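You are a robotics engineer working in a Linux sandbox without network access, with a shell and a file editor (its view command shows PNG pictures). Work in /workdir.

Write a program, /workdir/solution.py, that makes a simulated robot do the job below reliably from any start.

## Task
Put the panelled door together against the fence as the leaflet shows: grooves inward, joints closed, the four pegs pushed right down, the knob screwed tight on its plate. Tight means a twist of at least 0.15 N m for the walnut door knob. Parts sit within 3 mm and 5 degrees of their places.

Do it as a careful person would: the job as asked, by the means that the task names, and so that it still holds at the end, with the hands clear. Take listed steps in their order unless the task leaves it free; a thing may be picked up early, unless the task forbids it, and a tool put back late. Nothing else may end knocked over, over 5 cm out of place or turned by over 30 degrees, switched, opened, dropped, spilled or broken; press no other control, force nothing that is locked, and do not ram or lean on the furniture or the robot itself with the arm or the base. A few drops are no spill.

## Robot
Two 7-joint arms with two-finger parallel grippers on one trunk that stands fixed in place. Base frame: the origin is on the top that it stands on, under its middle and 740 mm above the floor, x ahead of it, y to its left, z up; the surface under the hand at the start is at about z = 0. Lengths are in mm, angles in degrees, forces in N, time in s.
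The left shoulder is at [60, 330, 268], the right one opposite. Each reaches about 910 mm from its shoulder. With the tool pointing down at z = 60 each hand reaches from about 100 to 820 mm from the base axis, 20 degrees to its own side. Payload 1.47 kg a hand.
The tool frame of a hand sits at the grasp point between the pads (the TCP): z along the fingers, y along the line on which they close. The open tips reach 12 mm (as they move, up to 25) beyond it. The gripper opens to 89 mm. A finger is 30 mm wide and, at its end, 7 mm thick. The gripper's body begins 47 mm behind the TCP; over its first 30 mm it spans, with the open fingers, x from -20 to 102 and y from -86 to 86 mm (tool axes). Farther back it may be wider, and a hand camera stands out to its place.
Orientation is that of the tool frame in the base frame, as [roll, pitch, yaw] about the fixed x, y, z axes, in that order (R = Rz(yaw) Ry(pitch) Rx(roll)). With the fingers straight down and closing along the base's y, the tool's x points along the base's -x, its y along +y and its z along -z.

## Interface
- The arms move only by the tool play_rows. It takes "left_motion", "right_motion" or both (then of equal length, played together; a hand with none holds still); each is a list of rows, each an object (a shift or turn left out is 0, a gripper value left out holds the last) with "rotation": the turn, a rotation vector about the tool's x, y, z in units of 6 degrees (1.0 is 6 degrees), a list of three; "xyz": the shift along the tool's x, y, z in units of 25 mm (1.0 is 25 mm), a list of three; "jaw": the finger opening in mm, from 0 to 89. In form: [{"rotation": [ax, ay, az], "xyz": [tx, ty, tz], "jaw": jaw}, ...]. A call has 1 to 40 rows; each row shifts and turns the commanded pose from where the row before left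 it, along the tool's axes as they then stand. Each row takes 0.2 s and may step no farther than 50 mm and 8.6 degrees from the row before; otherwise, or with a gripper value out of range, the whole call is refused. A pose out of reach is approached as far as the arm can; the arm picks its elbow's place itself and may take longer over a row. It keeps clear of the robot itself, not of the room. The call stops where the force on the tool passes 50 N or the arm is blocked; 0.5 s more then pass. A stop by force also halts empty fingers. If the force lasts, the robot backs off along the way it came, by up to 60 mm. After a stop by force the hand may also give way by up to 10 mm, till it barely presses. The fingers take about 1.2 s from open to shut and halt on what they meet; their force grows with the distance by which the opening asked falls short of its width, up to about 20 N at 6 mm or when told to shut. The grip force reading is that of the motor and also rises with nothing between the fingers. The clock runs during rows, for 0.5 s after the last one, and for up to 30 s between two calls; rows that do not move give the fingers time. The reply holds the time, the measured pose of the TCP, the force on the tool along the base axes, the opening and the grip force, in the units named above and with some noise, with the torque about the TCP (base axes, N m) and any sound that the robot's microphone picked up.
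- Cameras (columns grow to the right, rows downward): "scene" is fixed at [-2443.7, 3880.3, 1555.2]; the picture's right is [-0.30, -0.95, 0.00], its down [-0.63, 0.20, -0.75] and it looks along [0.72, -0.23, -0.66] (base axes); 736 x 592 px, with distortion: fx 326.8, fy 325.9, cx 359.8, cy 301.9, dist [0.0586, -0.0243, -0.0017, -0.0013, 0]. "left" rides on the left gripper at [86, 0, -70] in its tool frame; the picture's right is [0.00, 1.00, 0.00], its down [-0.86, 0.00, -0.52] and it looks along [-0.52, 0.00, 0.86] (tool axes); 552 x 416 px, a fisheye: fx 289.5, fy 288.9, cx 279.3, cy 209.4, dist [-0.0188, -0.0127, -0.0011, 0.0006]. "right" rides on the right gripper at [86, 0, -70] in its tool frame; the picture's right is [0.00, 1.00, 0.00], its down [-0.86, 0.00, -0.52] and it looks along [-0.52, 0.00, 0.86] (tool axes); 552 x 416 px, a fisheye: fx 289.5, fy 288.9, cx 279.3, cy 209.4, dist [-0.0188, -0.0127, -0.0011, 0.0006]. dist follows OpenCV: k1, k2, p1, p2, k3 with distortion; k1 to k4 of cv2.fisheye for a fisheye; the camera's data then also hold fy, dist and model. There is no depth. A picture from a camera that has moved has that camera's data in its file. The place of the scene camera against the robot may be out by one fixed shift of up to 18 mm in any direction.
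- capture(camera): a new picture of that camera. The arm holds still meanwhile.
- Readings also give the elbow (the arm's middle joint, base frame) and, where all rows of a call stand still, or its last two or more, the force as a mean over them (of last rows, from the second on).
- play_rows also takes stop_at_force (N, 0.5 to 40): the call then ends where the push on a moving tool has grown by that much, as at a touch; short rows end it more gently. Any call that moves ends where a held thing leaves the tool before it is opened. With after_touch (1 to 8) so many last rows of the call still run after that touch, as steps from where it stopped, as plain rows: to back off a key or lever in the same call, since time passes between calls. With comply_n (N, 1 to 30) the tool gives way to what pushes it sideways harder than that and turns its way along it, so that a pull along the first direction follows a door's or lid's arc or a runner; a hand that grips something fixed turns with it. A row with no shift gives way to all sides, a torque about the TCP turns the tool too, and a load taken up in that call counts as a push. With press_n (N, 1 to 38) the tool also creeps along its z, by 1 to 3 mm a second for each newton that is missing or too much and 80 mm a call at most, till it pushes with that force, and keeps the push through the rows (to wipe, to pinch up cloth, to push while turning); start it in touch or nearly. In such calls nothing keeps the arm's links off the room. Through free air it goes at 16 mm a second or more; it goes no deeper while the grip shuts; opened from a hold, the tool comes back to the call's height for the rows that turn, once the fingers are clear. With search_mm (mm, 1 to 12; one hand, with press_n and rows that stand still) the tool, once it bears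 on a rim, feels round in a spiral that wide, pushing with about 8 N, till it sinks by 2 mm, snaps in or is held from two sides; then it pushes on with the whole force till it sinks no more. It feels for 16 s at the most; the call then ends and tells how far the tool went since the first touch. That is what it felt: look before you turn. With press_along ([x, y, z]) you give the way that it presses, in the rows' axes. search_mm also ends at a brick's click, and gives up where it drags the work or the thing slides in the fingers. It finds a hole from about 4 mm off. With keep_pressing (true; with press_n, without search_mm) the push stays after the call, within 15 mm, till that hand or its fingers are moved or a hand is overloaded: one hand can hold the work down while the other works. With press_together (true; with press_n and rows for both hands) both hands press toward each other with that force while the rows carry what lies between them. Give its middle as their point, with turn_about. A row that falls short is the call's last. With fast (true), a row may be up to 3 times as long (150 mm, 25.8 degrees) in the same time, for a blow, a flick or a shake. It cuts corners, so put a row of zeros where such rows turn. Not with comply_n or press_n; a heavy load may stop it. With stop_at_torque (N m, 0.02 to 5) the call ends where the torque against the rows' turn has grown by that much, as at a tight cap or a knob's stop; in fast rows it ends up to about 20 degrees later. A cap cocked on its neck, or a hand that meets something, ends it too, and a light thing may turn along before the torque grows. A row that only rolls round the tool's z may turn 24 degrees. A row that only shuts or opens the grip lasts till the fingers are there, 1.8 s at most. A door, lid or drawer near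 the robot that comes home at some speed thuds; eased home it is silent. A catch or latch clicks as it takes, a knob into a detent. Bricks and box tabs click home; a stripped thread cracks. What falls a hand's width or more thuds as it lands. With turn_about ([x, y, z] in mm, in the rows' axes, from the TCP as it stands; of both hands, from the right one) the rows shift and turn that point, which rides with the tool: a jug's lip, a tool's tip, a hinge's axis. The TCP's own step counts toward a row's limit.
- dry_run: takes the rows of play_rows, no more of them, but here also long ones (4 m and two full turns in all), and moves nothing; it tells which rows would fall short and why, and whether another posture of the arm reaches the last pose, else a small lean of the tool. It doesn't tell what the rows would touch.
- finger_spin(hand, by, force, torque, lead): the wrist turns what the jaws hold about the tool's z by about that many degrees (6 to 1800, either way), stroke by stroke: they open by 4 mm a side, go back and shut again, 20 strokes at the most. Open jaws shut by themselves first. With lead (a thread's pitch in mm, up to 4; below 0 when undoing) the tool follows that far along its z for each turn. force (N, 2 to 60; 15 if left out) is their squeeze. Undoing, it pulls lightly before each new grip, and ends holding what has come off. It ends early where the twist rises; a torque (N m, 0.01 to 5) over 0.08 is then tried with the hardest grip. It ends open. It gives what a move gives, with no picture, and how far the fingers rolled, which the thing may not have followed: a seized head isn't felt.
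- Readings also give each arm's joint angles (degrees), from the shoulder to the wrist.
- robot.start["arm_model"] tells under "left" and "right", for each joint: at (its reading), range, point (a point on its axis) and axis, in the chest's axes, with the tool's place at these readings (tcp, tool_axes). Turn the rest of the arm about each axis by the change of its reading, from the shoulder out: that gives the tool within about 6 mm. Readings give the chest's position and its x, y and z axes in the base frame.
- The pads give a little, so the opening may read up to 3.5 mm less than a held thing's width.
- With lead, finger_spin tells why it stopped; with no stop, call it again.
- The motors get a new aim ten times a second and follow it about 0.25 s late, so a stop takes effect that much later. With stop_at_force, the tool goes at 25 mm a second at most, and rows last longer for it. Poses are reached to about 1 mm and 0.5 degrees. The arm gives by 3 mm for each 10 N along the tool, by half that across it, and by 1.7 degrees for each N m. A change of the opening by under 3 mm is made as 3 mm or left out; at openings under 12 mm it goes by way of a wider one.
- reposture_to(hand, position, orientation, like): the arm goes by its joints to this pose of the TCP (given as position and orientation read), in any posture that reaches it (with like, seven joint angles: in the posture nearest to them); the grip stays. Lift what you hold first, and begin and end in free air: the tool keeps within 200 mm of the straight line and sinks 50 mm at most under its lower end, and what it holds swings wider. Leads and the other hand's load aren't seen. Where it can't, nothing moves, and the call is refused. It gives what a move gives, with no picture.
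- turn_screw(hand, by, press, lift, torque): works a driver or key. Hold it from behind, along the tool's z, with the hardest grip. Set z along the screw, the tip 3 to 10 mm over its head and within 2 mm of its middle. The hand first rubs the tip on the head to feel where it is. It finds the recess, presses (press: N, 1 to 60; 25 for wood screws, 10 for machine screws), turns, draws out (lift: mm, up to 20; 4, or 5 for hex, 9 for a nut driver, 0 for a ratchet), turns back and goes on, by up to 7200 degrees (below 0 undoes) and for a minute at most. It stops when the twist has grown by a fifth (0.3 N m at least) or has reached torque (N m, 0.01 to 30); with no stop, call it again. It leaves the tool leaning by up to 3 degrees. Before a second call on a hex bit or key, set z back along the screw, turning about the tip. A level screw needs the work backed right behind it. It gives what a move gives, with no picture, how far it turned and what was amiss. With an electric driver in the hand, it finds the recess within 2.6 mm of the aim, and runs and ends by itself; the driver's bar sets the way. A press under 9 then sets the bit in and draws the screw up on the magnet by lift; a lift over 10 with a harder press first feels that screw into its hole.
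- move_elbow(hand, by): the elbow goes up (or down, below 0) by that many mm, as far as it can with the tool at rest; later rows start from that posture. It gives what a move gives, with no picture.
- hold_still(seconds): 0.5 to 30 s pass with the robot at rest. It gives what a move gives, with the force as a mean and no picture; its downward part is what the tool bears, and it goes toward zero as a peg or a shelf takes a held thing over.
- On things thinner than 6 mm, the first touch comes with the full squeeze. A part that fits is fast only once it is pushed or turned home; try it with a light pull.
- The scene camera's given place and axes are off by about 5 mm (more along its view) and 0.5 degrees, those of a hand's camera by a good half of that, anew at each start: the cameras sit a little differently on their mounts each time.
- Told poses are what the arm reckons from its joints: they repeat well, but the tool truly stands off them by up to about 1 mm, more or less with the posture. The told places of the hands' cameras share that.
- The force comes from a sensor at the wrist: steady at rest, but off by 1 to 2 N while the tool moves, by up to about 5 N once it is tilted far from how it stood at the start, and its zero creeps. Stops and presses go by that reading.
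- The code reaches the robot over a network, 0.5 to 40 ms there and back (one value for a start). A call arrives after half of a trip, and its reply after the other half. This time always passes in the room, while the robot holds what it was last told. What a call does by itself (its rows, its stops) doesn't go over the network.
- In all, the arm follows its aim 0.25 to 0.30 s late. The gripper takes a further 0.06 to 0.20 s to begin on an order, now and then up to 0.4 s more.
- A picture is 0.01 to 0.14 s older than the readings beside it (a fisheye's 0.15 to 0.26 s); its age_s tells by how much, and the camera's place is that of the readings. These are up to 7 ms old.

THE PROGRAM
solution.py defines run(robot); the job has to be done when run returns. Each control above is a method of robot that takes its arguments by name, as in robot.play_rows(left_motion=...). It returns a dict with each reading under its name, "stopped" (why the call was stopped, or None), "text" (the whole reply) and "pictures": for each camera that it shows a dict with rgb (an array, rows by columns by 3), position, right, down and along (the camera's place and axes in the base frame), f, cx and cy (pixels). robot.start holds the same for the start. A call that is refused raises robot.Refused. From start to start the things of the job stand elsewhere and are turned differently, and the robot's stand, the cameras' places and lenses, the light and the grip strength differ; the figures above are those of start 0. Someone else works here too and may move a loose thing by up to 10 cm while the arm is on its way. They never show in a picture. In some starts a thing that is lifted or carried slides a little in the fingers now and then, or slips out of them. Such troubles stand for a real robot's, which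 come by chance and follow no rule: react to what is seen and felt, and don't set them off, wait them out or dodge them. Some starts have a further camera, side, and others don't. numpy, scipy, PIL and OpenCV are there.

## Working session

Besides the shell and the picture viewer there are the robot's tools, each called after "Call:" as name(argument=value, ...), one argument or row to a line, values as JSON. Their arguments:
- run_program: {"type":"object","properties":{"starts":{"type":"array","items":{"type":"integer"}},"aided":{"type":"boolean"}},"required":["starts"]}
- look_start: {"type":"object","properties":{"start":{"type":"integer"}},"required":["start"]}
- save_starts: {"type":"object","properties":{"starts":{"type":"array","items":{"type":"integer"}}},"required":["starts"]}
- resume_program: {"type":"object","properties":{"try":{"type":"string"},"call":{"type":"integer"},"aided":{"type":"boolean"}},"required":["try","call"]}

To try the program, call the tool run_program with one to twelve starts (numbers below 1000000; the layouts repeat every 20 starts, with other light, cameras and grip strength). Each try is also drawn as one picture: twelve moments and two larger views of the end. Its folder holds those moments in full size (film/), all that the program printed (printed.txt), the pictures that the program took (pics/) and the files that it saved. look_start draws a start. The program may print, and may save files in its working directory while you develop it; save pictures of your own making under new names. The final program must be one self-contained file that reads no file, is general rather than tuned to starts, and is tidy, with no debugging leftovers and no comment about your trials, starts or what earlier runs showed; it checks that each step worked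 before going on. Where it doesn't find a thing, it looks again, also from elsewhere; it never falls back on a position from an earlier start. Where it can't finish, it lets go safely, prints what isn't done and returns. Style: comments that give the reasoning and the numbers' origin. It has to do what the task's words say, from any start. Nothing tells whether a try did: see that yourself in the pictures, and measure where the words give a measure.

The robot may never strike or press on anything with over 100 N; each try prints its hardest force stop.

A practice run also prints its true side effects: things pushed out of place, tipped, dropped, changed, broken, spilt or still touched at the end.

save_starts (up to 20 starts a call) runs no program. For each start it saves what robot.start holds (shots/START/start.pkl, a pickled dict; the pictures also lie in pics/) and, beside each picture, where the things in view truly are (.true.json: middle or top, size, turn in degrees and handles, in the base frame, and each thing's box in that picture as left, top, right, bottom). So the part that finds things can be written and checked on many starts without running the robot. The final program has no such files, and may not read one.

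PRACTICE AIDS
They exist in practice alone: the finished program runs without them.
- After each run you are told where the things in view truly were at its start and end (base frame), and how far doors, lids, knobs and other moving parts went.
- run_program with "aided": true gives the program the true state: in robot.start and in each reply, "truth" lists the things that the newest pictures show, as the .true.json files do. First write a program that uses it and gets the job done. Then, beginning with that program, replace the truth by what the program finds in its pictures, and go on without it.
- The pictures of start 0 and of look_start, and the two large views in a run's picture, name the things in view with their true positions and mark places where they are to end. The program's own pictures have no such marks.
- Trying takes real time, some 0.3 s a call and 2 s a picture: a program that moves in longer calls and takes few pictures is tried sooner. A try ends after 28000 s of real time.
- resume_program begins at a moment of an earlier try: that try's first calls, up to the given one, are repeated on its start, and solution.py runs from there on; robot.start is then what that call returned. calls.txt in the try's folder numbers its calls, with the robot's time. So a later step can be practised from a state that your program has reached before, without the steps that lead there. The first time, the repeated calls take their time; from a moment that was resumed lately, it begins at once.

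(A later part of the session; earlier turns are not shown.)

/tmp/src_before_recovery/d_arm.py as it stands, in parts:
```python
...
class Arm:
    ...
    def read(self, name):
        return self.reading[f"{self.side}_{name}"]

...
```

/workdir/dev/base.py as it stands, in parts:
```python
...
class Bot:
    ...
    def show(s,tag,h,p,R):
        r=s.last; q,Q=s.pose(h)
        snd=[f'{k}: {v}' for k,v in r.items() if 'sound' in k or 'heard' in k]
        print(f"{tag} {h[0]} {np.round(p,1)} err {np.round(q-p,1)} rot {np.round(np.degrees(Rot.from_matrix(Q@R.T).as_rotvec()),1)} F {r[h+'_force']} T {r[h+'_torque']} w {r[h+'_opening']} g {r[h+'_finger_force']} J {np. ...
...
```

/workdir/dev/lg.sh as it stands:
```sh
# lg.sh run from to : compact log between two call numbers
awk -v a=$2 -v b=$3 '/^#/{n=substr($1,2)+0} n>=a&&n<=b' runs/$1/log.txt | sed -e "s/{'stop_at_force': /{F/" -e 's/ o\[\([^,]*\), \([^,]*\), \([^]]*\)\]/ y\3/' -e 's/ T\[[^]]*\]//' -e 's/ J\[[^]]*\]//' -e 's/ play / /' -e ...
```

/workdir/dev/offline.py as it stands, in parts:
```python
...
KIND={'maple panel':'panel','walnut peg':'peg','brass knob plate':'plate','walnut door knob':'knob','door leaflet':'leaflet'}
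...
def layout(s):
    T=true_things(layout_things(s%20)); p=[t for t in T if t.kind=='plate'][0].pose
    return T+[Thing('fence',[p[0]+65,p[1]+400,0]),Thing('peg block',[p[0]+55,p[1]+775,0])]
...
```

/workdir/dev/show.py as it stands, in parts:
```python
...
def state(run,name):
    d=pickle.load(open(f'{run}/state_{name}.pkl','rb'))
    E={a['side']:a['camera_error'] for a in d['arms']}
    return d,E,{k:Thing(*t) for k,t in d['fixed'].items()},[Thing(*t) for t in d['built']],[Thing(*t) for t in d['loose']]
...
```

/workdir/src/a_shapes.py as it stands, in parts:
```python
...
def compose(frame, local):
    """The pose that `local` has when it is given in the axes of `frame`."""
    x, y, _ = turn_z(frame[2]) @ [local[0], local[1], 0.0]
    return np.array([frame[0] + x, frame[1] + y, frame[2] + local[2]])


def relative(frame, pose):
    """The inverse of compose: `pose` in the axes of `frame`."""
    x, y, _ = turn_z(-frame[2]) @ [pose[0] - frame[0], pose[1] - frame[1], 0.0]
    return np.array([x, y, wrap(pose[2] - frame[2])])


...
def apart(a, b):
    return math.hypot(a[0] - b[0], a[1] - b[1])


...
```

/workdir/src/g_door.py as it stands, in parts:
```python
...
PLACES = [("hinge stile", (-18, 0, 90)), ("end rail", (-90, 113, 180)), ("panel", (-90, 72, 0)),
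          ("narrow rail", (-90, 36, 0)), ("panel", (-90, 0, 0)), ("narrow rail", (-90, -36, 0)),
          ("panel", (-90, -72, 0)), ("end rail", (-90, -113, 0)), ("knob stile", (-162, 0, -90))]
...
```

Call:
run_program(
  starts=[67,70,72,74,79,60,61,62,63,64],
  aided=true,
)

```text
start 67: the program ran to its end; ended at 960 s after 427 calls; force stops 0; side effects: none; picture: runs/029_start67/film.png
truly, at the start (base frame, mm): hinge stile middle [609.0, 255.0, 9.0], turned -90.0 degrees; knob stile middle [181.0, 64.0, 14.0], turned -34.0 degrees; end rail middle [256.0, 222.0, 9.0], turned 12.0 degrees; narrow rail middle [420.0, -128.0, 9.0], turned 16.0 degrees; end rail middle [375.0, 358.0, 9.0], turned 46.0 degrees; narrow rail middle [492.0, -463.0, 9.0], turned 132.0 degrees; maple panel middle [347.0, -332.0, 9.0], turned -109.0 degrees; maple panel middle [291.0, -502.0, 9.0], turned 2.0 degrees; maple panel middle [323.0, -638.0, 9.0], turned -163.0 degrees; walnut peg middle [458.0, 237.0, 23.0], turned -90.0 degrees; walnut peg middle [502.0, 237.0, 23.0], turned -90.0 degrees; walnut peg middle [458.0, 193.0, 23.0], turned -90.0 degrees; walnut peg middle [502.0, 193.0, 23.0], turned -90.0 degrees; brass knob plate middle [425.0, -560.0, 12.0], turned -90.0 degrees; walnut door knob middle [388.0, -503.0, 14.0], turned 101.0 degrees; door leaflet middle [627.0, -119.0, 133.0], turned -87.0 degrees
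truly, at the end (base frame, mm): hinge stile middle [472.0, -160.0, 9.0], turned 90.0 degrees; knob stile middle [328.0, -159.0, 14.0], turned -90.0 degrees; end rail middle [400.0, -47.0, 9.0], turned -180.0 degrees; narrow rail middle [400.0, -123.0, 9.0], turned 0.0 degrees; end rail middle [400.0, -272.0, 9.0], turned 0.0 degrees; narrow rail middle [400.0, -195.0, 9.0], turned -180.0 degrees; maple panel middle [400.0, -88.0, 9.0], turned -180.0 degrees; maple panel middle [400.0, -159.0, 9.0], turned 0.0 degrees; maple panel middle [400.0, -231.0, 9.0], turned -180.0 degrees; walnut peg middle [468.0, -47.0, 19.0], turned -105.0 degrees; walnut peg middle [332.0, -273.0, 19.0], turned -74.0 degrees; walnut peg middle [468.0, -272.0, 19.0], turned -105.0 degrees; walnut peg middle [332.0, -47.0, 19.0], turned -75.0 degrees; brass knob plate middle [326.0, -160.0, 20.0], turned -90.0 degrees; walnut door knob middle [325.0, -159.0, 36.0], turned -94.0 degrees; door leaflet middle [627.0, -119.0, 133.0], turned -87.0 degrees
The door is together.
real 1400

start 70: the program ran to its end; ended at 1034 s after 473 calls; force stops 0; side effects: none; picture: runs/029_start70/film.png
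truly, at the start (base frame, mm): hinge stile middle [426.0, 130.0, 9.0], turned -2.0 degrees; knob stile middle [375.0, 190.0, 14.0], turned -1.0 degrees; end rail middle [300.0, 35.0, 9.0], turned -19.0 degrees; narrow rail middle [416.0, -200.0, 9.0], turned 89.0 degrees; end rail middle [180.0, 217.0, 9.0], turned -76.0 degrees; narrow rail middle [368.0, -84.0, 9.0], turned -163.0 degrees; maple panel middle [305.0, -258.0, 9.0], turned -149.0 degrees; maple panel middle [321.0, -376.0, 9.0], turned -8.0 degrees; maple panel middle [198.0, -552.0, 9.0], turned -28.0 degrees; walnut peg middle [458.0, 287.0, 23.0], turned -90.0 degrees; walnut peg middle [502.0, 287.0, 23.0], turned -90.0 degrees; walnut peg middle [458.0, 243.0, 23.0], turned -90.0 degrees; walnut peg middle [502.0, 243.0, 23.0], turned -90.0 degrees; brass knob plate middle [425.0, -510.0, 12.0], turned -90.0 degrees; walnut door knob middle [439.0, -361.0, 14.0], turned -1.0 degrees; door leaflet middle [641.0, -153.0, 133.0], turned -88.0 degrees
truly, at the end (base frame, mm): hinge stile middle [472.0, -111.0, 9.0], turned 90.0 degrees; knob stile middle [328.0, -111.0, 14.0], turned -90.0 degrees; end rail middle [400.0, 2.0, 9.0], turned -180.0 degrees; narrow rail middle [400.0, -145.0, 9.0], turned 0.0 degrees; end rail middle [400.0, -224.0, 9.0], turned 0.0 degrees; narrow rail middle [400.0, -74.0, 9.0], turned 0.0 degrees; maple panel middle [400.0, -38.0, 9.0], turned -180.0 degrees; maple panel middle [400.0, -110.0, 9.0], turned 0.0 degrees; maple panel middle [400.0, -181.0, 9.0], turned 0.0 degrees; walnut peg middle [468.0, 2.0, 19.0], turned -135.0 degrees; walnut peg middle [332.0, 2.0, 19.0], turned -75.0 degrees; walnut peg middle [468.0, -224.0, 19.0], turned -135.0 degrees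; walnut peg middle [332.0, -224.0, 19.0], turned -75.0 degrees; brass knob plate middle [326.0, -110.0, 20.0], turned -90.0 degrees; walnut door knob middle [325.0, -111.0, 36.0], turned 169.0 degrees; door leaflet middle [641.0, -153.0, 133.0], turned -88.0 degrees
Looking again: the narrow rail has slipped out.
  at call 196 step 5
The door is together.
real 1534

start 72: the program ran to its end; ended at 941 s after 401 calls; force stops 0; side effects: none; picture: runs/029_start72/film.png
truly, at the start (base frame, mm): hinge stile middle [273.0, -167.0, 9.0], turned -156.0 degrees; knob stile middle [268.0, -4.0, 14.0], turned -15.0 degrees; end rail middle [641.0, 131.0, 9.0], turned -64.0 degrees; narrow rail middle [293.0, -356.0, 9.0], turned -38.0 degrees; end rail middle [349.0, 314.0, 9.0], turned -16.0 degrees; narrow rail middle [559.0, -536.0, 9.0], turned 29.0 degrees; maple panel middle [182.0, -361.0, 9.0], turned 100.0 degrees; maple panel middle [176.0, -531.0, 9.0], turned -16.0 degrees; maple panel middle [284.0, -638.0, 9.0], turned 12.0 degrees; walnut peg middle [458.0, 187.0, 23.0], turned -90.0 degrees; walnut peg middle [502.0, 187.0, 23.0], turned -90.0 degrees; walnut peg middle [458.0, 143.0, 23.0], turned -90.0 degrees; walnut peg middle [502.0, 143.0, 23.0], turned -90.0 degrees; brass knob plate middle [425.0, -610.0, 12.0], turned -90.0 degrees; walnut door knob middle [490.0, -442.0, 14.0], turned -76.0 degrees; door leaflet middle [635.0, -202.0, 133.0], turned -90.0 degrees
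truly, at the end (base frame, mm): hinge stile middle [472.0, -210.0, 9.0], turned 90.0 degrees; knob stile middle [328.0, -210.0, 14.0], turned -90.0 degrees; end rail middle [400.0, -97.0, 9.0], turned 180.0 degrees; narrow rail middle [400.0, -174.0, 9.0], turned 0.0 degrees; end rail middle [400.0, -323.0, 9.0], turned 0.0 degrees; narrow rail middle [400.0, -245.0, 9.0], turned 0.0 degrees; maple panel middle [400.0, -281.0, 9.0], turned 180.0 degrees; maple panel middle [400.0, -138.0, 9.0], turned 0.0 degrees; maple panel middle [400.0, -209.0, 9.0], turned 0.0 degrees; walnut peg middle [468.0, -324.0, 19.0], turned -105.0 degrees; walnut peg middle [332.0, -323.0, 19.0], turned -74.0 degrees; walnut peg middle [468.0, -98.0, 19.0], turned -105.0 degrees; walnut peg middle [332.0, -98.0, 19.0], turned -75.0 degrees; brass knob plate middle [326.0, -210.0, 20.0], turned -89.0 degrees; walnut door knob middle [325.0, -210.0, 36.0], turned 114.0 degrees; door leaflet middle [635.0, -202.0, 133.0], turned -90.0 degrees
The door is together.
real 1338

start 74: the program ran to its end; ended at 932 s after 418 calls; force stops 0; side effects: none; picture: runs/029_start74/film.png
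truly, at the start (base frame, mm): hinge stile middle [406.0, 0.0, 9.0], turned -1.0 degrees; knob stile middle [425.0, 62.0, 14.0], turned 3.0 degrees; end rail middle [287.0, -108.0, 9.0], turned -45.0 degrees; narrow rail middle [433.0, -112.0, 9.0], turned -96.0 degrees; end rail middle [317.0, 229.0, 9.0], turned -12.0 degrees; narrow rail middle [344.0, -304.0, 9.0], turned -149.0 degrees; maple panel middle [223.0, -280.0, 9.0], turned 88.0 degrees; maple panel middle [174.0, -442.0, 9.0], turned -28.0 degrees; maple panel middle [300.0, -578.0, 9.0], turned 113.0 degrees; walnut peg middle [458.0, 187.0, 23.0], turned -90.0 degrees; walnut peg middle [502.0, 187.0, 23.0], turned -90.0 degrees; walnut peg middle [458.0, 143.0, 23.0], turned -90.0 degrees; walnut peg middle [502.0, 143.0, 23.0], turned -90.0 degrees; brass knob plate middle [425.0, -610.0, 12.0], turned -90.0 degrees; walnut door knob middle [426.0, -410.0, 14.0], turned -42.0 degrees; door leaflet middle [634.0, -257.0, 133.0], turned -88.0 degrees
truly, at the end (base frame, mm): hinge stile middle [472.0, -210.0, 9.0], turned 90.0 degrees; knob stile middle [328.0, -209.0, 14.0], turned -90.0 degrees; end rail middle [400.0, -96.0, 9.0], turned -180.0 degrees; narrow rail middle [400.0, -244.0, 9.0], turned -180.0 degrees; end rail middle [400.0, -322.0, 9.0], turned 0.0 degrees; narrow rail middle [400.0, -173.0, 9.0], turned -180.0 degrees; maple panel middle [400.0, -137.0, 9.0], turned -180.0 degrees; maple panel middle [400.0, -281.0, 9.0], turned 0.0 degrees; maple panel middle [400.0, -209.0, 9.0], turned 180.0 degrees; walnut peg middle [469.0, -323.0, 19.0], turned -107.0 degrees; walnut peg middle [332.0, -322.0, 19.0], turned -74.0 degrees; walnut peg middle [468.0, -97.0, 19.0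], turned -75.0 degrees; walnut peg middle [332.0, -96.0, 19.0], turned -75.0 degrees; brass knob plate middle [326.0, -210.0, 20.0], turned -90.0 degrees; walnut door knob middle [325.0, -209.0, 36.0], turned 117.0 degrees; door leaflet middle [634.0, -257.0, 133.0], turned -88.0 degrees
The door is together.
real 1377

start 79: the program ran to its end; ended at 927 s after 398 calls; force stops 0; side effects: none; picture: runs/029_start79/film.png
truly, at the start (base frame, mm): hinge stile middle [368.0, 61.0, 9.0], turned 5.0 degrees; knob stile middle [353.0, 164.0, 14.0], turned 2.0 degrees; end rail middle [335.0, 241.0, 9.0], turned -15.0 degrees; narrow rail middle [400.0, -116.0, 9.0], turned 38.0 degrees; end rail middle [403.0, 387.0, 9.0], turned 77.0 degrees; narrow rail middle [546.0, -444.0, 9.0], turned 60.0 degrees; maple panel middle [202.0, -248.0, 9.0], turned -104.0 degrees; maple panel middle [318.0, -449.0, 9.0], turned 38.0 degrees; maple panel middle [368.0, -624.0, 9.0], turned -175.0 degrees; walnut peg middle [458.0, 287.0, 23.0], turned -90.0 degrees; walnut peg middle [502.0, 287.0, 23.0], turned -90.0 degrees; walnut peg middle [458.0, 243.0, 23.0], turned -90.0 degrees; walnut peg middle [502.0, 243.0, 23.0], turned -90.0 degrees; brass knob plate middle [425.0, -510.0, 12.0], turned -90.0 degrees; walnut door knob middle [437.0, -418.0, 14.0], turned 75.0 degrees; door leaflet middle [631.0, -149.0, 133.0], turned -94.0 degrees
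truly, at the end (base frame, mm): hinge stile middle [472.0, -110.0, 9.0], turned 90.0 degrees; knob stile middle [328.0, -111.0, 14.0], turned -90.0 degrees; end rail middle [400.0, 3.0, 9.0], turned -180.0 degrees; narrow rail middle [400.0, -73.0, 9.0], turned 0.0 degrees; end rail middle [400.0, -223.0, 9.0], turned 0.0 degrees; narrow rail middle [400.0, -145.0, 9.0], turned -180.0 degrees; maple panel middle [400.0, -38.0, 9.0], turned 0.0 degrees; maple panel middle [401.0, -109.0, 9.0], turned 0.0 degrees; maple panel middle [401.0, -180.0, 9.0], turned -180.0 degrees; walnut peg middle [468.0, 3.0, 19.0], turned -120.0 degrees; walnut peg middle [332.0, 3.0, 19.0], turned -102.0 degrees; walnut peg middle [468.0, -223.0, 19.0], turned -120.0 degrees; walnut peg middle [332.0, -223.0, 19.0], turned -74.0 degrees; brass knob plate middle [326.0, -110.0, 20.0], turned -90.0 degrees; walnut door knob middle [325.0, -111.0, 36.0], turned -96.0 degrees; door leaflet middle [631.0, -149.0, 133.0], turned -94.0 degrees
The door is together.
real 1326

start 60: the program ran to its end; ended at 1072 s after 491 calls; force stops 0; side effects: none; picture: runs/029_start60/film.png
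truly, at the start (base frame, mm): hinge stile middle [349.0, 282.0, 9.0], turned -10.0 degrees; knob stile middle [137.0, 156.0, 14.0], turned -160.0 degrees; end rail middle [183.0, 472.0, 9.0], turned -140.0 degrees; narrow rail middle [490.0, -368.0, 9.0], turned 108.0 degrees; end rail middle [575.0, 480.0, 9.0], turned 53.0 degrees; narrow rail middle [376.0, 63.0, 9.0], turned 4.0 degrees; maple panel middle [184.0, -112.0, 9.0], turned 27.0 degrees; maple panel middle [192.0, -272.0, 9.0], turned -144.0 degrees; maple panel middle [341.0, -458.0, 9.0], turned -18.0 degrees; walnut peg middle [408.0, 437.0, 23.0], turned -90.0 degrees; walnut peg middle [452.0, 437.0, 23.0], turned -90.0 degrees; walnut peg middle [408.0, 393.0, 23.0], turned -90.0 degrees; walnut peg middle [452.0, 393.0, 23.0], turned -90.0 degrees; brass knob plate middle [375.0, -360.0, 12.0], turned -90.0 degrees; walnut door knob middle [288.0, -202.0, 14.0], turned -89.0 degrees; door leaflet middle [583.0, 0.0, 133.0], turned -90.0 degrees
truly, at the end (base frame, mm): hinge stile middle [422.0, 41.0, 9.0], turned 90.0 degrees; knob stile middle [278.0, 41.0, 14.0], turned -90.0 degrees; end rail middle [350.0, -72.0, 9.0], turned 0.0 degrees; narrow rail middle [350.0, 5.0, 9.0], turned -180.0 degrees; end rail middle [350.0, 154.0, 9.0], turned 180.0 degrees; narrow rail middle [350.0, 77.0, 9.0], turned 0.0 degrees; maple panel middle [350.0, 112.0, 9.0], turned 0.0 degrees; maple panel middle [350.0, 41.0, 9.0], turned -180.0 degrees; maple panel middle [350.0, -31.0, 9.0], turned 0.0 degrees; walnut peg middle [418.0, 154.0, 19.0], turned -120.0 degrees; walnut peg middle [282.0, -72.0, 19.0], turned -106.0 degrees; walnut peg middle [418.0, -73.0, 19.0], turned -165.0 degrees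; walnut peg middle [282.0, 154.0, 19.0], turned -135.0 degrees; brass knob plate middle [276.0, 41.0, 20.0], turned -90.0 degrees; walnut door knob middle [275.0, 41.0, 36.0], turned 116.0 degrees; door leaflet middle [583.0, 0.0, 133.0], turned -90.0 degrees
Looking again: something is in the way of the narrow rail.
  at call 214 step 5
The door is together.
real 1512

start 61: the program ran to its end; ended at 941 s after 411 calls; force stops 0; side effects: none; picture: runs/029_start61/film.png
truly, at the start (base frame, mm): hinge stile middle [318.0, 101.0, 9.0], turned 2.0 degrees; knob stile middle [363.0, -27.0, 14.0], turned 144.0 degrees; end rail middle [175.0, 242.0, 9.0], turned -89.0 degrees; narrow rail middle [406.0, -203.0, 9.0], turned -145.0 degrees; end rail middle [609.0, 397.0, 9.0], turned -61.0 degrees; narrow rail middle [380.0, -342.0, 9.0], turned 84.0 degrees; maple panel middle [118.0, -185.0, 9.0], turned -120.0 degrees; maple panel middle [206.0, -345.0, 9.0], turned 19.0 degrees; maple panel middle [333.0, -566.0, 9.0], turned -105.0 degrees; walnut peg middle [458.0, 287.0, 23.0], turned -90.0 degrees; walnut peg middle [502.0, 287.0, 23.0], turned -90.0 degrees; walnut peg middle [458.0, 243.0, 23.0], turned -90.0 degrees; walnut peg middle [502.0, 243.0, 23.0], turned -90.0 degrees; brass knob plate middle [425.0, -510.0, 12.0], turned -90.0 degrees; walnut door knob middle [329.0, -462.0, 14.0], turned -48.0 degrees; door leaflet middle [644.0, -106.0, 133.0], turned -89.0 degrees
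truly, at the end (base frame, mm): hinge stile middle [472.0, -109.0, 9.0], turned 90.0 degrees; knob stile middle [328.0, -109.0, 14.0], turned -90.0 degrees; end rail middle [400.0, 4.0, 9.0], turned -180.0 degrees; narrow rail middle [400.0, -144.0, 9.0], turned 180.0 degrees; end rail middle [400.0, -222.0, 9.0], turned 0.0 degrees; narrow rail middle [400.0, -73.0, 9.0], turned 0.0 degrees; maple panel middle [400.0, -108.0, 9.0], turned 0.0 degrees; maple panel middle [400.0, -37.0, 9.0], turned 0.0 degrees; maple panel middle [400.0, -180.0, 9.0], turned 0.0 degrees; walnut peg middle [468.0, 4.0, 19.0], turned -105.0 degrees; walnut peg middle [332.0, 4.0, 19.0], turned -75.0 degrees; walnut peg middle [469.0, -222.0, 19.0], turned -135.0 degrees; walnut peg middle [332.0, -221.0, 19.0], turned -76.0 degrees; brass knob plate middle [326.0, -109.0, 20.0], turned -90.0 degrees; walnut door knob middle [325.0, -109.0, 36.0], turned 150.0 degrees; door leaflet middle [644.0, -106.0, 133.0], turned -89.0 degrees
The door is together.
real 1388

start 62: the program ran to its end; ended at 1011 s after 455 calls; force stops 0; side effects: none; picture: runs/029_start62/film.png
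truly, at the start (base frame, mm): hinge stile middle [338.0, 83.0, 9.0], turned 2.0 degrees; knob stile middle [427.0, 165.0, 14.0], turned 6.0 degrees; end rail middle [304.0, 4.0, 9.0], turned 8.0 degrees; narrow rail middle [270.0, -127.0, 9.0], turned 40.0 degrees; end rail middle [347.0, 308.0, 9.0], turned 103.0 degrees; narrow rail middle [377.0, -276.0, 9.0], turned -135.0 degrees; maple panel middle [195.0, -253.0, 9.0], turned 87.0 degrees; maple panel middle [330.0, -380.0, 9.0], turned -8.0 degrees; maple panel middle [355.0, -617.0, 9.0], turned -177.0 degrees; walnut peg middle [458.0, 287.0, 23.0], turned -90.0 degrees; walnut peg middle [502.0, 287.0, 23.0], turned -90.0 degrees; walnut peg middle [458.0, 243.0, 23.0], turned -90.0 degrees; walnut peg middle [502.0, 243.0, 23.0], turned -90.0 degrees; brass knob plate middle [425.0, -510.0, 12.0], turned -90.0 degrees; walnut door knob middle [476.0, -374.0, 14.0], turned -137.0 degrees; door leaflet middle [627.0, -152.0, 133.0], turned -89.0 degrees
truly, at the end (base frame, mm): hinge stile middle [472.0, -110.0, 9.0], turned 90.0 degrees; knob stile middle [328.0, -109.0, 14.0], turned -90.0 degrees; end rail middle [400.0, 4.0, 9.0], turned 180.0 degrees; narrow rail middle [400.0, -146.0, 9.0], turned 0.0 degrees; end rail middle [400.0, -222.0, 9.0], turned 0.0 degrees; narrow rail middle [400.0, -75.0, 9.0], turned 180.0 degrees; maple panel middle [400.0, -111.0, 9.0], turned 180.0 degrees; maple panel middle [400.0, -39.0, 9.0], turned 0.0 degrees; maple panel middle [400.0, -182.0, 9.0], turned 180.0 degrees; walnut peg middle [468.0, 3.0, 19.0], turned -105.0 degrees; walnut peg middle [332.0, 4.0, 19.0], turned -105.0 degrees; walnut peg middle [468.0, -223.0, 19.0], turned -135.0 degrees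; walnut peg middle [332.0, -222.0, 19.0], turned -75.0 degrees; brass knob plate middle [325.0, -109.0, 20.0], turned -89.0 degrees; walnut door knob middle [325.0, -109.0, 36.0], turned 49.0 degrees; door leaflet middle [627.0, -152.0, 133.0], turned -89.0 degrees
The door is together.
real 1494

start 63: the program ran to its end; ended at 1155 s after 537 calls; force stops 0; side effects: none; picture: runs/029_start63/film.png
truly, at the start (base frame, mm): hinge stile middle [273.0, 269.0, 9.0], turned 177.0 degrees; knob stile middle [413.0, 72.0, 14.0], turned -1.0 degrees; end rail middle [409.0, -9.0, 9.0], turned -175.0 degrees; narrow rail middle [363.0, -134.0, 9.0], turned -101.0 degrees; end rail middle [263.0, -190.0, 9.0], turned 55.0 degrees; narrow rail middle [340.0, -344.0, 9.0], turned 132.0 degrees; maple panel middle [260.0, -445.0, 9.0], turned -4.0 degrees; maple panel middle [293.0, -556.0, 9.0], turned -126.0 degrees; maple panel middle [368.0, -735.0, 9.0], turned 108.0 degrees; walnut peg middle [458.0, 187.0, 23.0], turned -90.0 degrees; walnut peg middle [502.0, 187.0, 23.0], turned -90.0 degrees; walnut peg middle [458.0, 143.0, 23.0], turned -90.0 degrees; walnut peg middle [502.0, 143.0, 23.0], turned -90.0 degrees; brass knob plate middle [425.0, -610.0, 12.0], turned -90.0 degrees; walnut door knob middle [424.0, -478.0, 14.0], turned -161.0 degrees; door leaflet middle [619.0, -336.0, 133.0], turned -91.0 degrees
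truly, at the end (base frame, mm): hinge stile middle [472.0, -209.0, 9.0], turned 90.0 degrees; knob stile middle [328.0, -209.0, 14.0], turned -90.0 degrees; end rail middle [400.0, -322.0, 9.0], turned 0.0 degrees; narrow rail middle [400.0, -245.0, 9.0], turned -180.0 degrees; end rail middle [400.0, -96.0, 9.0], turned 180.0 degrees; narrow rail middle [400.0, -174.0, 9.0], turned -180.0 degrees; maple panel middle [400.0, -138.0, 9.0], turned 0.0 degrees; maple panel middle [401.0, -209.0, 9.0], turned -180.0 degrees; maple panel middle [401.0, -280.0, 9.0], turned -180.0 degrees; walnut peg middle [468.0, -322.0, 19.0], turned -75.0 degrees; walnut peg middle [332.0, -322.0, 19.0], turned -75.0 degrees; walnut peg middle [468.0, -97.0, 19.0], turned -105.0 degrees; walnut peg middle [332.0, -96.0, 19.0], turned -75.0 degrees; brass knob plate middle [326.0, -209.0, 20.0], turned -94.0 degrees; walnut door knob middle [325.0, -209.0, 36.0], turned 17.0 degrees; door leaflet middle [619.0, -336.0, 133.0], turned -91.0 degrees
Looking again: the panel has slipped out.
  at call 295 step 6
Looking again: the end rail has slipped out.
  at call 354 step 7
The door is together.
real 1585

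start 64: the program ran to its end; ended at 954 s after 417 calls; force stops 0; side effects: none; picture: runs/029_start64/film.png
truly, at the start (base frame, mm): hinge stile middle [302.0, -23.0, 9.0], turned 1.0 degrees; knob stile middle [470.0, 70.0, 14.0], turned 2.0 degrees; end rail middle [261.0, 165.0, 9.0], turned 53.0 degrees; narrow rail middle [399.0, -137.0, 9.0], turned -45.0 degrees; end rail middle [661.0, 208.0, 9.0], turned -125.0 degrees; narrow rail middle [622.0, -520.0, 9.0], turned 101.0 degrees; maple panel middle [262.0, -340.0, 9.0], turned 83.0 degrees; maple panel middle [208.0, -493.0, 9.0], turned 16.0 degrees; maple panel middle [342.0, -688.0, 9.0], turned 70.0 degrees; walnut peg middle [458.0, 187.0, 23.0], turned -90.0 degrees; walnut peg middle [502.0, 187.0, 23.0], turned -90.0 degrees; walnut peg middle [458.0, 143.0, 23.0], turned -90.0 degrees; walnut peg middle [502.0, 143.0, 23.0], turned -90.0 degrees; brass knob plate middle [425.0, -610.0, 12.0], turned -90.0 degrees; walnut door knob middle [370.0, -344.0, 14.0], turned 165.0 degrees; door leaflet middle [641.0, -221.0, 133.0], turned -91.0 degrees
truly, at the end (base frame, mm): hinge stile middle [472.0, -210.0, 9.0], turned 90.0 degrees; knob stile middle [328.0, -209.0, 14.0], turned -90.0 degrees; end rail middle [400.0, -96.0, 9.0], turned 180.0 degrees; narrow rail middle [400.0, -246.0, 9.0], turned 180.0 degrees; end rail middle [400.0, -322.0, 9.0], turned 0.0 degrees; narrow rail middle [400.0, -175.0, 9.0], turned -180.0 degrees; maple panel middle [400.0, -139.0, 9.0], turned 180.0 degrees; maple panel middle [400.0, -210.0, 9.0], turned 0.0 degrees; maple panel middle [400.0, -282.0, 9.0], turned 0.0 degrees; walnut peg middle [468.0, -323.0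, 19.0], turned -74.0 degrees; walnut peg middle [332.0, -322.0, 19.0], turned -75.0 degrees; walnut peg middle [468.0, -97.0, 19.0], turned -75.0 degrees; walnut peg middle [332.0, -96.0, 19.0], turned -75.0 degrees; brass knob plate middle [326.0, -209.0, 20.0], turned -90.0 degrees; walnut door knob middle [325.0, -209.0, 36.0], turned -32.0 degrees; door leaflet middle [641.0, -221.0, 133.0], turned -91.0 degrees
The door is together.
real 1361
```

```bash
cd /workdir; cat > dev/errs.py <<'EOF'
# true y errors (against the fence) of the boards: when each was done, and in the last pictures
exec(open('/workdir/dev/show.py').read())
import os
for run in sys.argv[1:]:
    if not os.path.exists(f'{run}/state_15.pkl'): continue
    P=pickle.load(open(run+'/pics.pkl','rb')); s=int(run.split('start')[1]); F=[t for t in layout(s) if t.kind=='fence'][0].pose
    log=open(run+'/log.txt').read(); import re
    calls={int(a):int(b) for a,b in re.findall(r'=== state (\d+) after call (\d+)',log)}
    def at(n,number):
        k,p=PLACES[number]; q=compose(F,p)
        for pic in reversed([x for x in P if x['n']<=n]):
            T=[t for t in pic['truth'] if KIND.get(t['name'],t['name'])==k and apart(t['centre'],q)<8]
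            if T: return int(T[0]['centre'][1]-q[1])
    d,E,fixed,built,loose=state(run,15)
    print(run[5:],'done',[at(calls[i+1],i) for i in range(9)],'end',[at(9999,i) for i in range(9)],'est',[round(float(relative(fixed['fence'].pose,t.pose)[1]-PLACES[i][1][1]),1) for i,t in enumerate(built[:9])],'fence',(fixed['fence'].pose-F).round(1))
EOF
python3 dev/errs.py runs/029_start?? runs/018_start?? runs/019_start?? 2>&1 | sed 's/, /,/g'; W=170 bash dev/lg.sh 029_start60 203 220 x
```

```text
029_start60 done [0,0,0,0,1,2,0,0,0] end [1,1,0,1,1,1,1,1,1] est [0.2,0.8,0.0,0.3,1.2,1.7,0.1,0.4,-0.4] fence [ 0.4  0.6 -0. ]
029_start61 done [0,1,0,1,1,2,0,0,1] end [1,1,1,1,2,2,2,1,1] est [1.5,1.7,1.0,1.0,1.5,1.9,0.5,1.4,0.7] fence [-0.1 -0.8  0. ]
029_start62 done [0,-1,0,-1,-2,0,-1,-1,-1] end [0,1,-1,-1,-1,0,0,1,1] est [-0.2,-1.3,0.2,0.0,-1.3,0.4,-0.7,-1.4,-1.4] fence [-0.4 -1.1  0. ]
029_start63 done [0,1,0,0,-1,0,0,0,1] end [1,1,0,0,1,1,2,1,1] est [0.5,0.8,0.3,0.1,-0.7,0.1,0.7,0.8,1.0] fence [-1.  -0.7  0. ]
029_start64 done [0,-1,-1,-2,0,-2,0,-1,-1] end [0,1,-1,-1,0,0,0,1,1] est [0.0,-0.9,-0.8,-1.2,0.4,-1.0,0.6,-0.7,-1.0] fence [-0.8 -0.1  0.1]
029_start67 done [0,0,1,2,2,0,2,0,1] end [0,0,0,1,1,1,1,1,1] est [0.2,1.2,0.7,1.6,1.7,-0.6,0.8,0.5,0.5] fence [ 1.6  0.6 -0.1]
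029_start70 done [0,0,1,0,0,0,0,0,-1] end [-1,-1,0,0,0,1,1,-1,-1] est [0.8,0.8,1.3,1.2,1.2,1.1,0.9,0.9,-0.8] fence [ 0.  -0.7 -0.1]
029_start72 done [0,-1,-1,1,1,1,0,0,0] end [0,0,0,0,1,1,1,0,0] est [-0.3,-0.2,-0.5,0.8,1.2,0.6,0.3,0.4,-0.8] fence [ 0.4  0.9 -0. ]
029_start74 done [1,0,2,2,1,1,0,0,0] end [0,1,1,1,1,2,1,1,1] est [0.3,0.7,2.0,1.8,1.3,1.8,0.6,0.2,0.6] fence [-0.5 -0.3  0. ]
029_start79 done [1,1,0,0,0,0,1,0,0] end [0,0,0,1,1,1,2,0,-1] est [-0.3,-0.6,0.2,0.5,1.0,0.5,1.1,0.5,-0.5] fence [0.3 0.4 0.1]
018_start42 done [0,0,0,1,1,1,1,0,0] end [0,1,0,0,0,1,1,1,1] est [2.0,1.5,1.1,1.2,1.2,1.3,1.5,1.2,-0.8] fence [-0.3 -1.1 -0.1]
018_start49 done [0,0,0,-1,1,0,-1,0,0] end [-1,-1,-2,-1,-1,-1,0,-1,-1] est [0.8,0.5,0.8,-0.1,1.2,1.2,-0.3,0.4,-2.4] fence [ 0.5 -0.6 -0. ]
018_start51 done [0,1,2,1,1,2,0,1,1] end [1,0,0,1,1,1,1,0,-1] est [2.0,1.7,1.8,1.6,1.1,2.3,-0.3,1.6,1.7] fence [ 0.5 -0.4 -0. ]
019_start25 done [1,1,0,1,-1,1,1,1,1] end [0,0,0,1,1,1,2,0,0] est [0.3,1.0,0.5,1.2,-0.4,1.7,1.3,1.1,0.7] fence [ 0.7  0.2 -0. ]
019_start36 done [0,-1,-1,-1,-2,0,0,0,0] end [0,0,-1,0,0,0,1,1,1] est [-0.3,-0.6,-0.3,-0.6,-1.5,0.3,0.9,-0.3,0.3] fence [-0.1 -0.6 -0.1]
019_start38 done [0,-1,-2,-1,-2,-1,-1,-1,-1] end [0,-1,-2,-1,-1,-1,-1,0,-1] est [-0.3,-0.4,-1.8,-1.2,-2.5,-1.6,-1.6,0.2,-2.6] fence [-1.2  0.3  0.3]
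019_start55 done [0,0,-1,1,0,0,-1,-1,-1] end [0,-1,-1,-1,0,0,0,-1,-1] est [-2.0,-2.4,-1.0,0.9,0.3,0.1,-1.3,-1.7,-0.6] fence [0.4 0.8 0.1]
#203 r t414.7 p[351.1,-32.4,73.0] y90.1 F[0.0,-0.7,-0.6] w49.9 g0.1 
> inspect 4 panel[351.4 41.6 -0. ] ..
#204 r t418.4 p[370.7,41.5,95.4] y0.0 F[-0.1,-0.6,-0.3] w60.1 g0.0 
#205 cap right -> pic 39
< panel[350.6 41.9 -0. ]
 off 4 [0.22 1.2 0.01]
=== state 5 after call 205
> fit 5
> bring narrow rail[ 490. -367.1 108.1] ..
> take narrow rail[ 490. -367.1 108.1] G(right,0.0,0)
#206 r t422.1 p[420.7,-256.1,74.6] y-50.6 F[-0.3,-0.2,-0.1] w35.9 g0.1 
#207 r t424.2 p[489.6,-367.3,74.3] y-71.9 F[0.0,-0.4,-0.5] w35.9 g0.1 
#208 cap right -> pic 40
< narrow rail[ 489.6 -367.3 108.1]
> seize narrow rail[ 489.6 -367.3 108.1] G(right,0.0,0)
#209 r {F8.0} t427.0 p[489.8,-367.4,28.0] y-71.9 F[-0.4,-0.4,-0.3] w35.9 g0.0 
#210 r t428.2 p[489.7,-367.4,28.0] y-72.0 F[-0.2,-0.5,-0.1] w26.0 g25.5 
#211 r t429.1 p[489.0,-367.5,59.7] y-71.9 F[0.1,-0.7,-0.5] w26.0 g8.3 
> lay narrow rail[ 489.3 -367.4 108.1]z32 G(right,-0.1,0) narrow rail[336.4 -20.3 180. ]
#212 r t431.4 p[344.0,-135.7,60.5] y-21.5 F[0.0,-0.3,-0.6] w26.0 g26.0 
#213 r t433.4 p[336.9,-19.8,60.6] y-0.2 F[0.0,-0.3,-0.7] w26.0 g25.8 
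#214 r {F10.0} t435.4 p[337.4,-19.7,38.8] y-0.2 F[-0.4,-0.9,1.1] w26.0 g25.5 stopped in row 7 (right hand): the force on the tool changed by as much as was asked; the com
RETRY something is in the way of the narrow rail build>step>fit>bring>lay
> let_go
> lay narrow rail[337.3 -19.7 179.8]z11 G(right,-0.1,0) narrow rail[ 380.3 -169.4 180. ]
#215 r t438.1 p[380.3,-169.4,60.1] y0.3 F[0.0,-0.2,-1.0] w26.0 g26.5 
#216 r {F10.0} t440.0 p[380.6,-169.5,38.8] y0.3 F[0.0,-0.2,0.5] w26.0 g25.6 stopped in row 7 (right hand): the force on the tool changed by as much as was asked; the comm
#217 r {F5.0} t441.0 p[380.6,-169.5,38.8] y0.3 F[0.0,-0.1,0.2] w26.0 g25.4 stopped in row 2 (right hand): the force on the tool changed by as much as was asked; the comma
#218 r t442.2 p[380.6,-169.5,38.7] y0.3 F[0.0,-0.2,-0.4] w33.3 g0.0 
#219 r t443.5 p[380.4,-169.7,74.4] y0.3 F[0.1,0.1,-0.1] w32.8 g0.0 
=== state r219 after call 219
> survey
#220 r t446.3 p[388.0,-242.1,319.7] y14.9 F[-0.3,-0.3,-0.5] w33.3 g0.1 
```

```bash
cd /workdir; for r in runs/01[5689]_start* runs/029*; do grep -h "Looking again\|Stopped" $r/printed.txt | cut -c1-70 | sort | uniq -c | sed "s|^|${r#runs/}|" ; done | cut -c1-110 | head -50; grep -h -i "sound\|thud\|crack\|click" runs/029*/log.txt | cut -c1-30,100-260 | head; grep -h -A3 "^> screw" runs/029_start6[01]/log.txt | cut -c1-420
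```

```text
015_start21      1 Stopped: cannot find: peg. Not done: hinge stile, end rail, panel, nar
015_start23      1 Looking again: no hand can slide the hinge stile.
015_start23      1 Stopped: cannot find: peg. Not done: hinge stile, end rail, panel, nar
015_start26      1 Stopped: cannot find: peg. Not done: hinge stile, end rail, panel, nar
015_start33      2 Looking again: the fingers came down on something.
015_start33      1 Looking again: the hinge stile is not where it was.
015_start33      1 Stopped: cannot find: peg. Not done: hinge stile, end rail, panel, nar
015_start35      1 Looking again: the fingers came down on something at the end rail.
015_start35      1 Looking again: the fingers came down on something at the hinge stile.
015_start35      1 Looking again: the fingers came down on something.
015_start35      2 Looking again: the panel is not where it was.
015_start35      9 Looking again: the peg is not where it was.
015_start35      1 Stopped: too much went wrong. Not done: peg, peg, peg, peg, plate, kno
015_start37      1 Looking again: the fingers came down on something.
015_start37      1 Stopped: cannot find: peg. Not done: knob stile, peg, peg, peg, peg, p
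018_start21     14 Looking again: the narrow rail is not where it was.
018_start21      1 Stopped: too much went wrong. Not done: narrow rail, panel, narrow rai
018_start23      2 Looking again: the hinge stile is not where it was.
018_start23      1 Looking again: the knob is not tight.
018_start23      2 Looking again: the knob stile is not where it was.
018_start23      1 Looking again: the move was stopped: stopped in row 4 (right hand): th
018_start23      1 Stopped: cannot find: knob stile, end rail, peg, plate, knob. Not done
018_start26     12 Looking again: no clear way for the hand.
018_start26      1 Looking again: the knob is not tight.
018_start26      1 Looking again: the move was stopped: stopped in row 2 (right hand): th
018_start26      1 Stopped: too much went wrong. Not done: knob.
018_start33     14 Looking again: the hinge stile is not where it was.
018_start33      1 Stopped: too much went wrong. Not done: peg, peg, peg, plate, knob.
018_start37      1 Looking again: the move was stopped: stopped in row 7 (right hand): th
018_start37      1 Stopped: cannot find: peg. Not done: peg, peg, peg, plate, knob.
018_start44      1 Looking again: the end rail does not go home.
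018_start44      6 Looking again: the hinge stile is not where it was.
018_start44      1 Looking again: the move was stopped: stopped in row 8 (right hand): th
018_start44      1 Stopped: cannot find: peg. Not done: peg, peg, peg, peg, plate, knob.
018_start48      1 Looking again: the move was stopped: stopped in row 2 (left hand): the
018_start48      1 Looking again: the move was stopped: stopped in row 5 (right hand): th
018_start48      1 Looking again: the move was stopped: stopped in row 8 (right hand): th
018_start48      1 Stopped: cannot find: peg. Not done: peg, peg, peg, plate, knob.
018_start49      3 Looking again: the hinge stile is not where it was.
019_start25      1 Looking again: the end rail is not where it was.
019_start27      1 Looking again: the knob has come off the stud.
019_start27      1 Stopped: cannot find: knob. Not done: knob.
019_start30      1 Stopped: cannot find: knob stile. Not done: hinge stile, end rail, pan
019_start32      1 Stopped: cannot find: hinge stile, knob stile. Not done: hinge stile, 
019_start34      2 Looking again: the knob has come off the stud.
019_start34      1 Looking again: the knob stile is not where it was.
019_start34      1 Stopped: cannot find: knob. Not done: knob.
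019_start36      1 Looking again: the panel is not where it was.
019_start38      1 Looking again: the move was stopped: the arm falls short.
019_start38      1 Looking again: the panel is not where it was.
> screw right
#474 fing r {'by': 1800, 'lead': 1.0, 'torque': 0.22} t959.0 p[274.7, 41.1, 60.5] o[179.9, -0.4, -100.2] F[0.1, 0.1, -0.4] T[-0.01, 0.01, -0.01] w40.8 g0.0 J[50, 9, 9, 136, -2, 34, 162] e[116, -247, 549]  {'fingers rolled': 1060.0, 'strokes': 7}
#475 fing r {'by': 1800, 'lead': 1.0, 'torque': 0.22} t1020.6 p[275.6, 41.2, 58.1] o[179.6, 0.2, -90.5] F[0.0, 0.0, -0.4] T[0.0, 0.0, -0.01] w40.8 g0.1 J[48, 9, 11, 137, -2, 33, 152] e[118, -248, 548]  {'fingers rolled': 890.0, 'strokes': 6}
#476 fing r {'by': 1800, 'lead': 1.0, 'torque': 0.22} t1044.0 p[275.3, 42.1, 58.7] o[-179.7, 0.0, 101.4] F[0.0, 0.0, -0.7] T[0.0, -0.01, -0.01] w40.8 g0.1 J[25, 11, 33, 136, -10, 34, -33] e[138, -260, 545] the twist at the wrist rose to the torque asked for {'fingers rolled': 31.0, 'strokes': 2}
--
> screw right
#395 fing r {'by': 1800, 'lead': 1.0, 'torque': 0.22} t831.7 p[323.5, -108.7, 59.3] o[-179.8, -0.9, -110.6] F[-0.8, -0.8, 0.0] T[0.11, -0.12, 0.0] w41.1 g0.0 J[15, -4, 25, 153, 2, 30, 149] e[78, -302, 564]  {'fingers rolled': 1040.0, 'strokes': 7}
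#396 fing r {'by': 1800, 'lead': 1.0, 'torque': 0.22} t893.4 p[324.5, -108.0, 56.8] o[179.4, -0.8, -121.0] F[-0.4, -0.9, 0.4] T[0.11, -0.07, 0.0] w40.8 g0.0 J[13, -3, 27, 153, 3, 30, 158] e[82, -300, 563]  {'fingers rolled': 910.0, 'strokes': 6}
#397 fing r {'by': 1800, 'lead': 1.0, 'torque': 0.22} t915.5 p[323.7, -107.7, 57.2] o[-179.3, 0.7, 74.7] F[-0.7, -0.9, 0.5] T[0.12, -0.12, 0.0] w40.8 g0.0 J[22, -3, 18, 153, 2, 30, -36] e[83, -302, 563] the twist at the wrist rose to the torque asked for {'fingers rolled': 31.0, 'strokes': 2}
```

```bash
cd /workdir; python3 - <<'EOF'
import pickle
for r in ('019_start27','019_start34'):
    P=pickle.load(open(f'runs/{r}/pics.pkl','rb')); T={}
    for p in P:
        for t in p['truth']:
            if 'stile' in t['name'] or 'knob' in t['name']: T[t['name']]=(t['centre'],t['yaw'],t['tilt'])
    print(r,T)
EOF
sed -n 1,200p dev/harness.py | head -60; cat dev/dry.sh
```

```text
019_start27 {'hinge stile': ([327.0, -159.0, 9.0], -90.0, 0), 'knob stile': ([472.0, -159.0, 14.0], 90.0, 0), 'brass knob plate': ([286.0, -163.0, 2.0], -27.0, 180), 'walnut door knob': ([288.0, -134.0, 13.0], -111.0, 69)}
019_start34 {'hinge stile': ([328.0, -209.0, 9.0], -90.0, 0), 'knob stile': ([472.0, -210.0, 14.0], 90.0, 0), 'brass knob plate': ([343.0, -229.0, 20.0], -165.0, 0), 'walnut door knob': ([333.0, -204.0, 32.0], 38.0, 180)}
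def dev_state(job,name):
    d={k:v for k,v in job.__dict__.items() if k not in('robot','arms','right','left','working','held','failed','carrying','survey','calibrate','get_up')}
    pk=lambda t:(t.kind,t.pose,t.z)
    d['fixed']={k:pk(t) for k,t in job.fixed.items()}; d['built']=[pk(t) for t in job.built]; d['loose']=[pk(t) for t in job.loose]
    d['arms']=[{k:v for k,v in a.__dict__.items() if k not in('robot','reading')} for a in job.arms]; d['working']=job.working and job.working.side
    pickle.dump(d,open(f'state_{name}.pkl','wb')); job.robot.log('=== state',name,'after call',job.robot.n)
def dev_load(cls,spy,blob_):
    import zlib,base64
    d=pickle.loads(zlib.decompress(base64.b64decode(blob_))); job=cls.__new__(cls); job.robot=spy; arms=[]
    for a in d.pop('arms'):
        arm=Arm.__new__(Arm); arm.__dict__.update(a); arm.robot=spy; arm.reading=spy.start; arms.append(arm)
    job.failed=[]; job.carrying=None; job.table=d['clutter']==0; job.__dict__.update(d); job.arms=job.right,job.left=tuple(arms); job.held=None
    job.working={'right':arms[0],'left':arms[1],None:None}[d['working']]
    job.fixed={k:Thing(*t) for k,t in d['fixed'].items()}; job.built=[Thing(*t) for t in d['built']]; job.loose=[Thing(*t) for t in d['loose']]
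    if 'right_position' not in spy.start:
        r=spy.play_rows(right_motion=[{}])
        for a in arms: a.reading=r
    for a in arms:
        if np.abs(a.measured()-a.pose)[:3].max()>5: a.pose=a.unwound(a.measured()); a.jaw=a.read('opening')
        a.goal=a.pose
    job.table=job.table*(GRID[...,0]>66)
    job.working=min(arms,key=lambda a:a.pose[2])
    return job
def dev_trace(cls,spy,names):
    for n in names:
        def wrapit(f,n=n):
            def g(self,*a,**k):
                show=lambda x:(f'{x.kind}{x.pose.round(1)}'+(f'z{x.z:.0f}' if abs(x.z)>.5 else '') if isinstance(x,Thing) else x.side if isinstance(x,Arm) else f'G({x.arm.side},{x.offset:.1f},{x.turn})' if isinstance(x,Grip) else '..' if isinstance(x,(list,View,Hold,Survey)) else str(x))
                spy.log('>',n,*map(show,a))
                r=f(self,*a,**k)
                if n=='measure': spy.log('<',show(a[1]))
                if n=='inspect': spy.log('  off',a[0],np.array(r))
                if n=='look_down': spy.log('<',*map(show,r))
                if n=='find_fallen': spy.log('  built',len(self.built),*map(show,self.loose))
                return r
            return g
        if hasattr(cls,n): setattr(cls,n,wrapit(getattr(cls,n)))
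import sys
real_run=run
RESURVEY=False
def bare_arm(spy,side):
    a=Arm.__new__(Arm); a.robot=spy; a.side=side; a.reading=spy.start; a.shoulder=np.array([60,330 if side=='left' else -330,268.]); a.camera_error=np.zeros(6); a.jaw=0; a.pose=np.zeros(6); a.pose=a.unwound(a.measured()); return a
cd /workdir; export OMP_NUM_THREADS=1; (timeout 560 python3 dev/dry.py q 0 1 2 3 4 5 6 7 8 9 > v/d1.txt 2>&1 &  timeout 560 python3 dev/dry.py q 10 11 12 13 14 15 16 17 18 19 > v/d2.txt 2>&1; wait); cat v/d1.txt v/d2.txt
```

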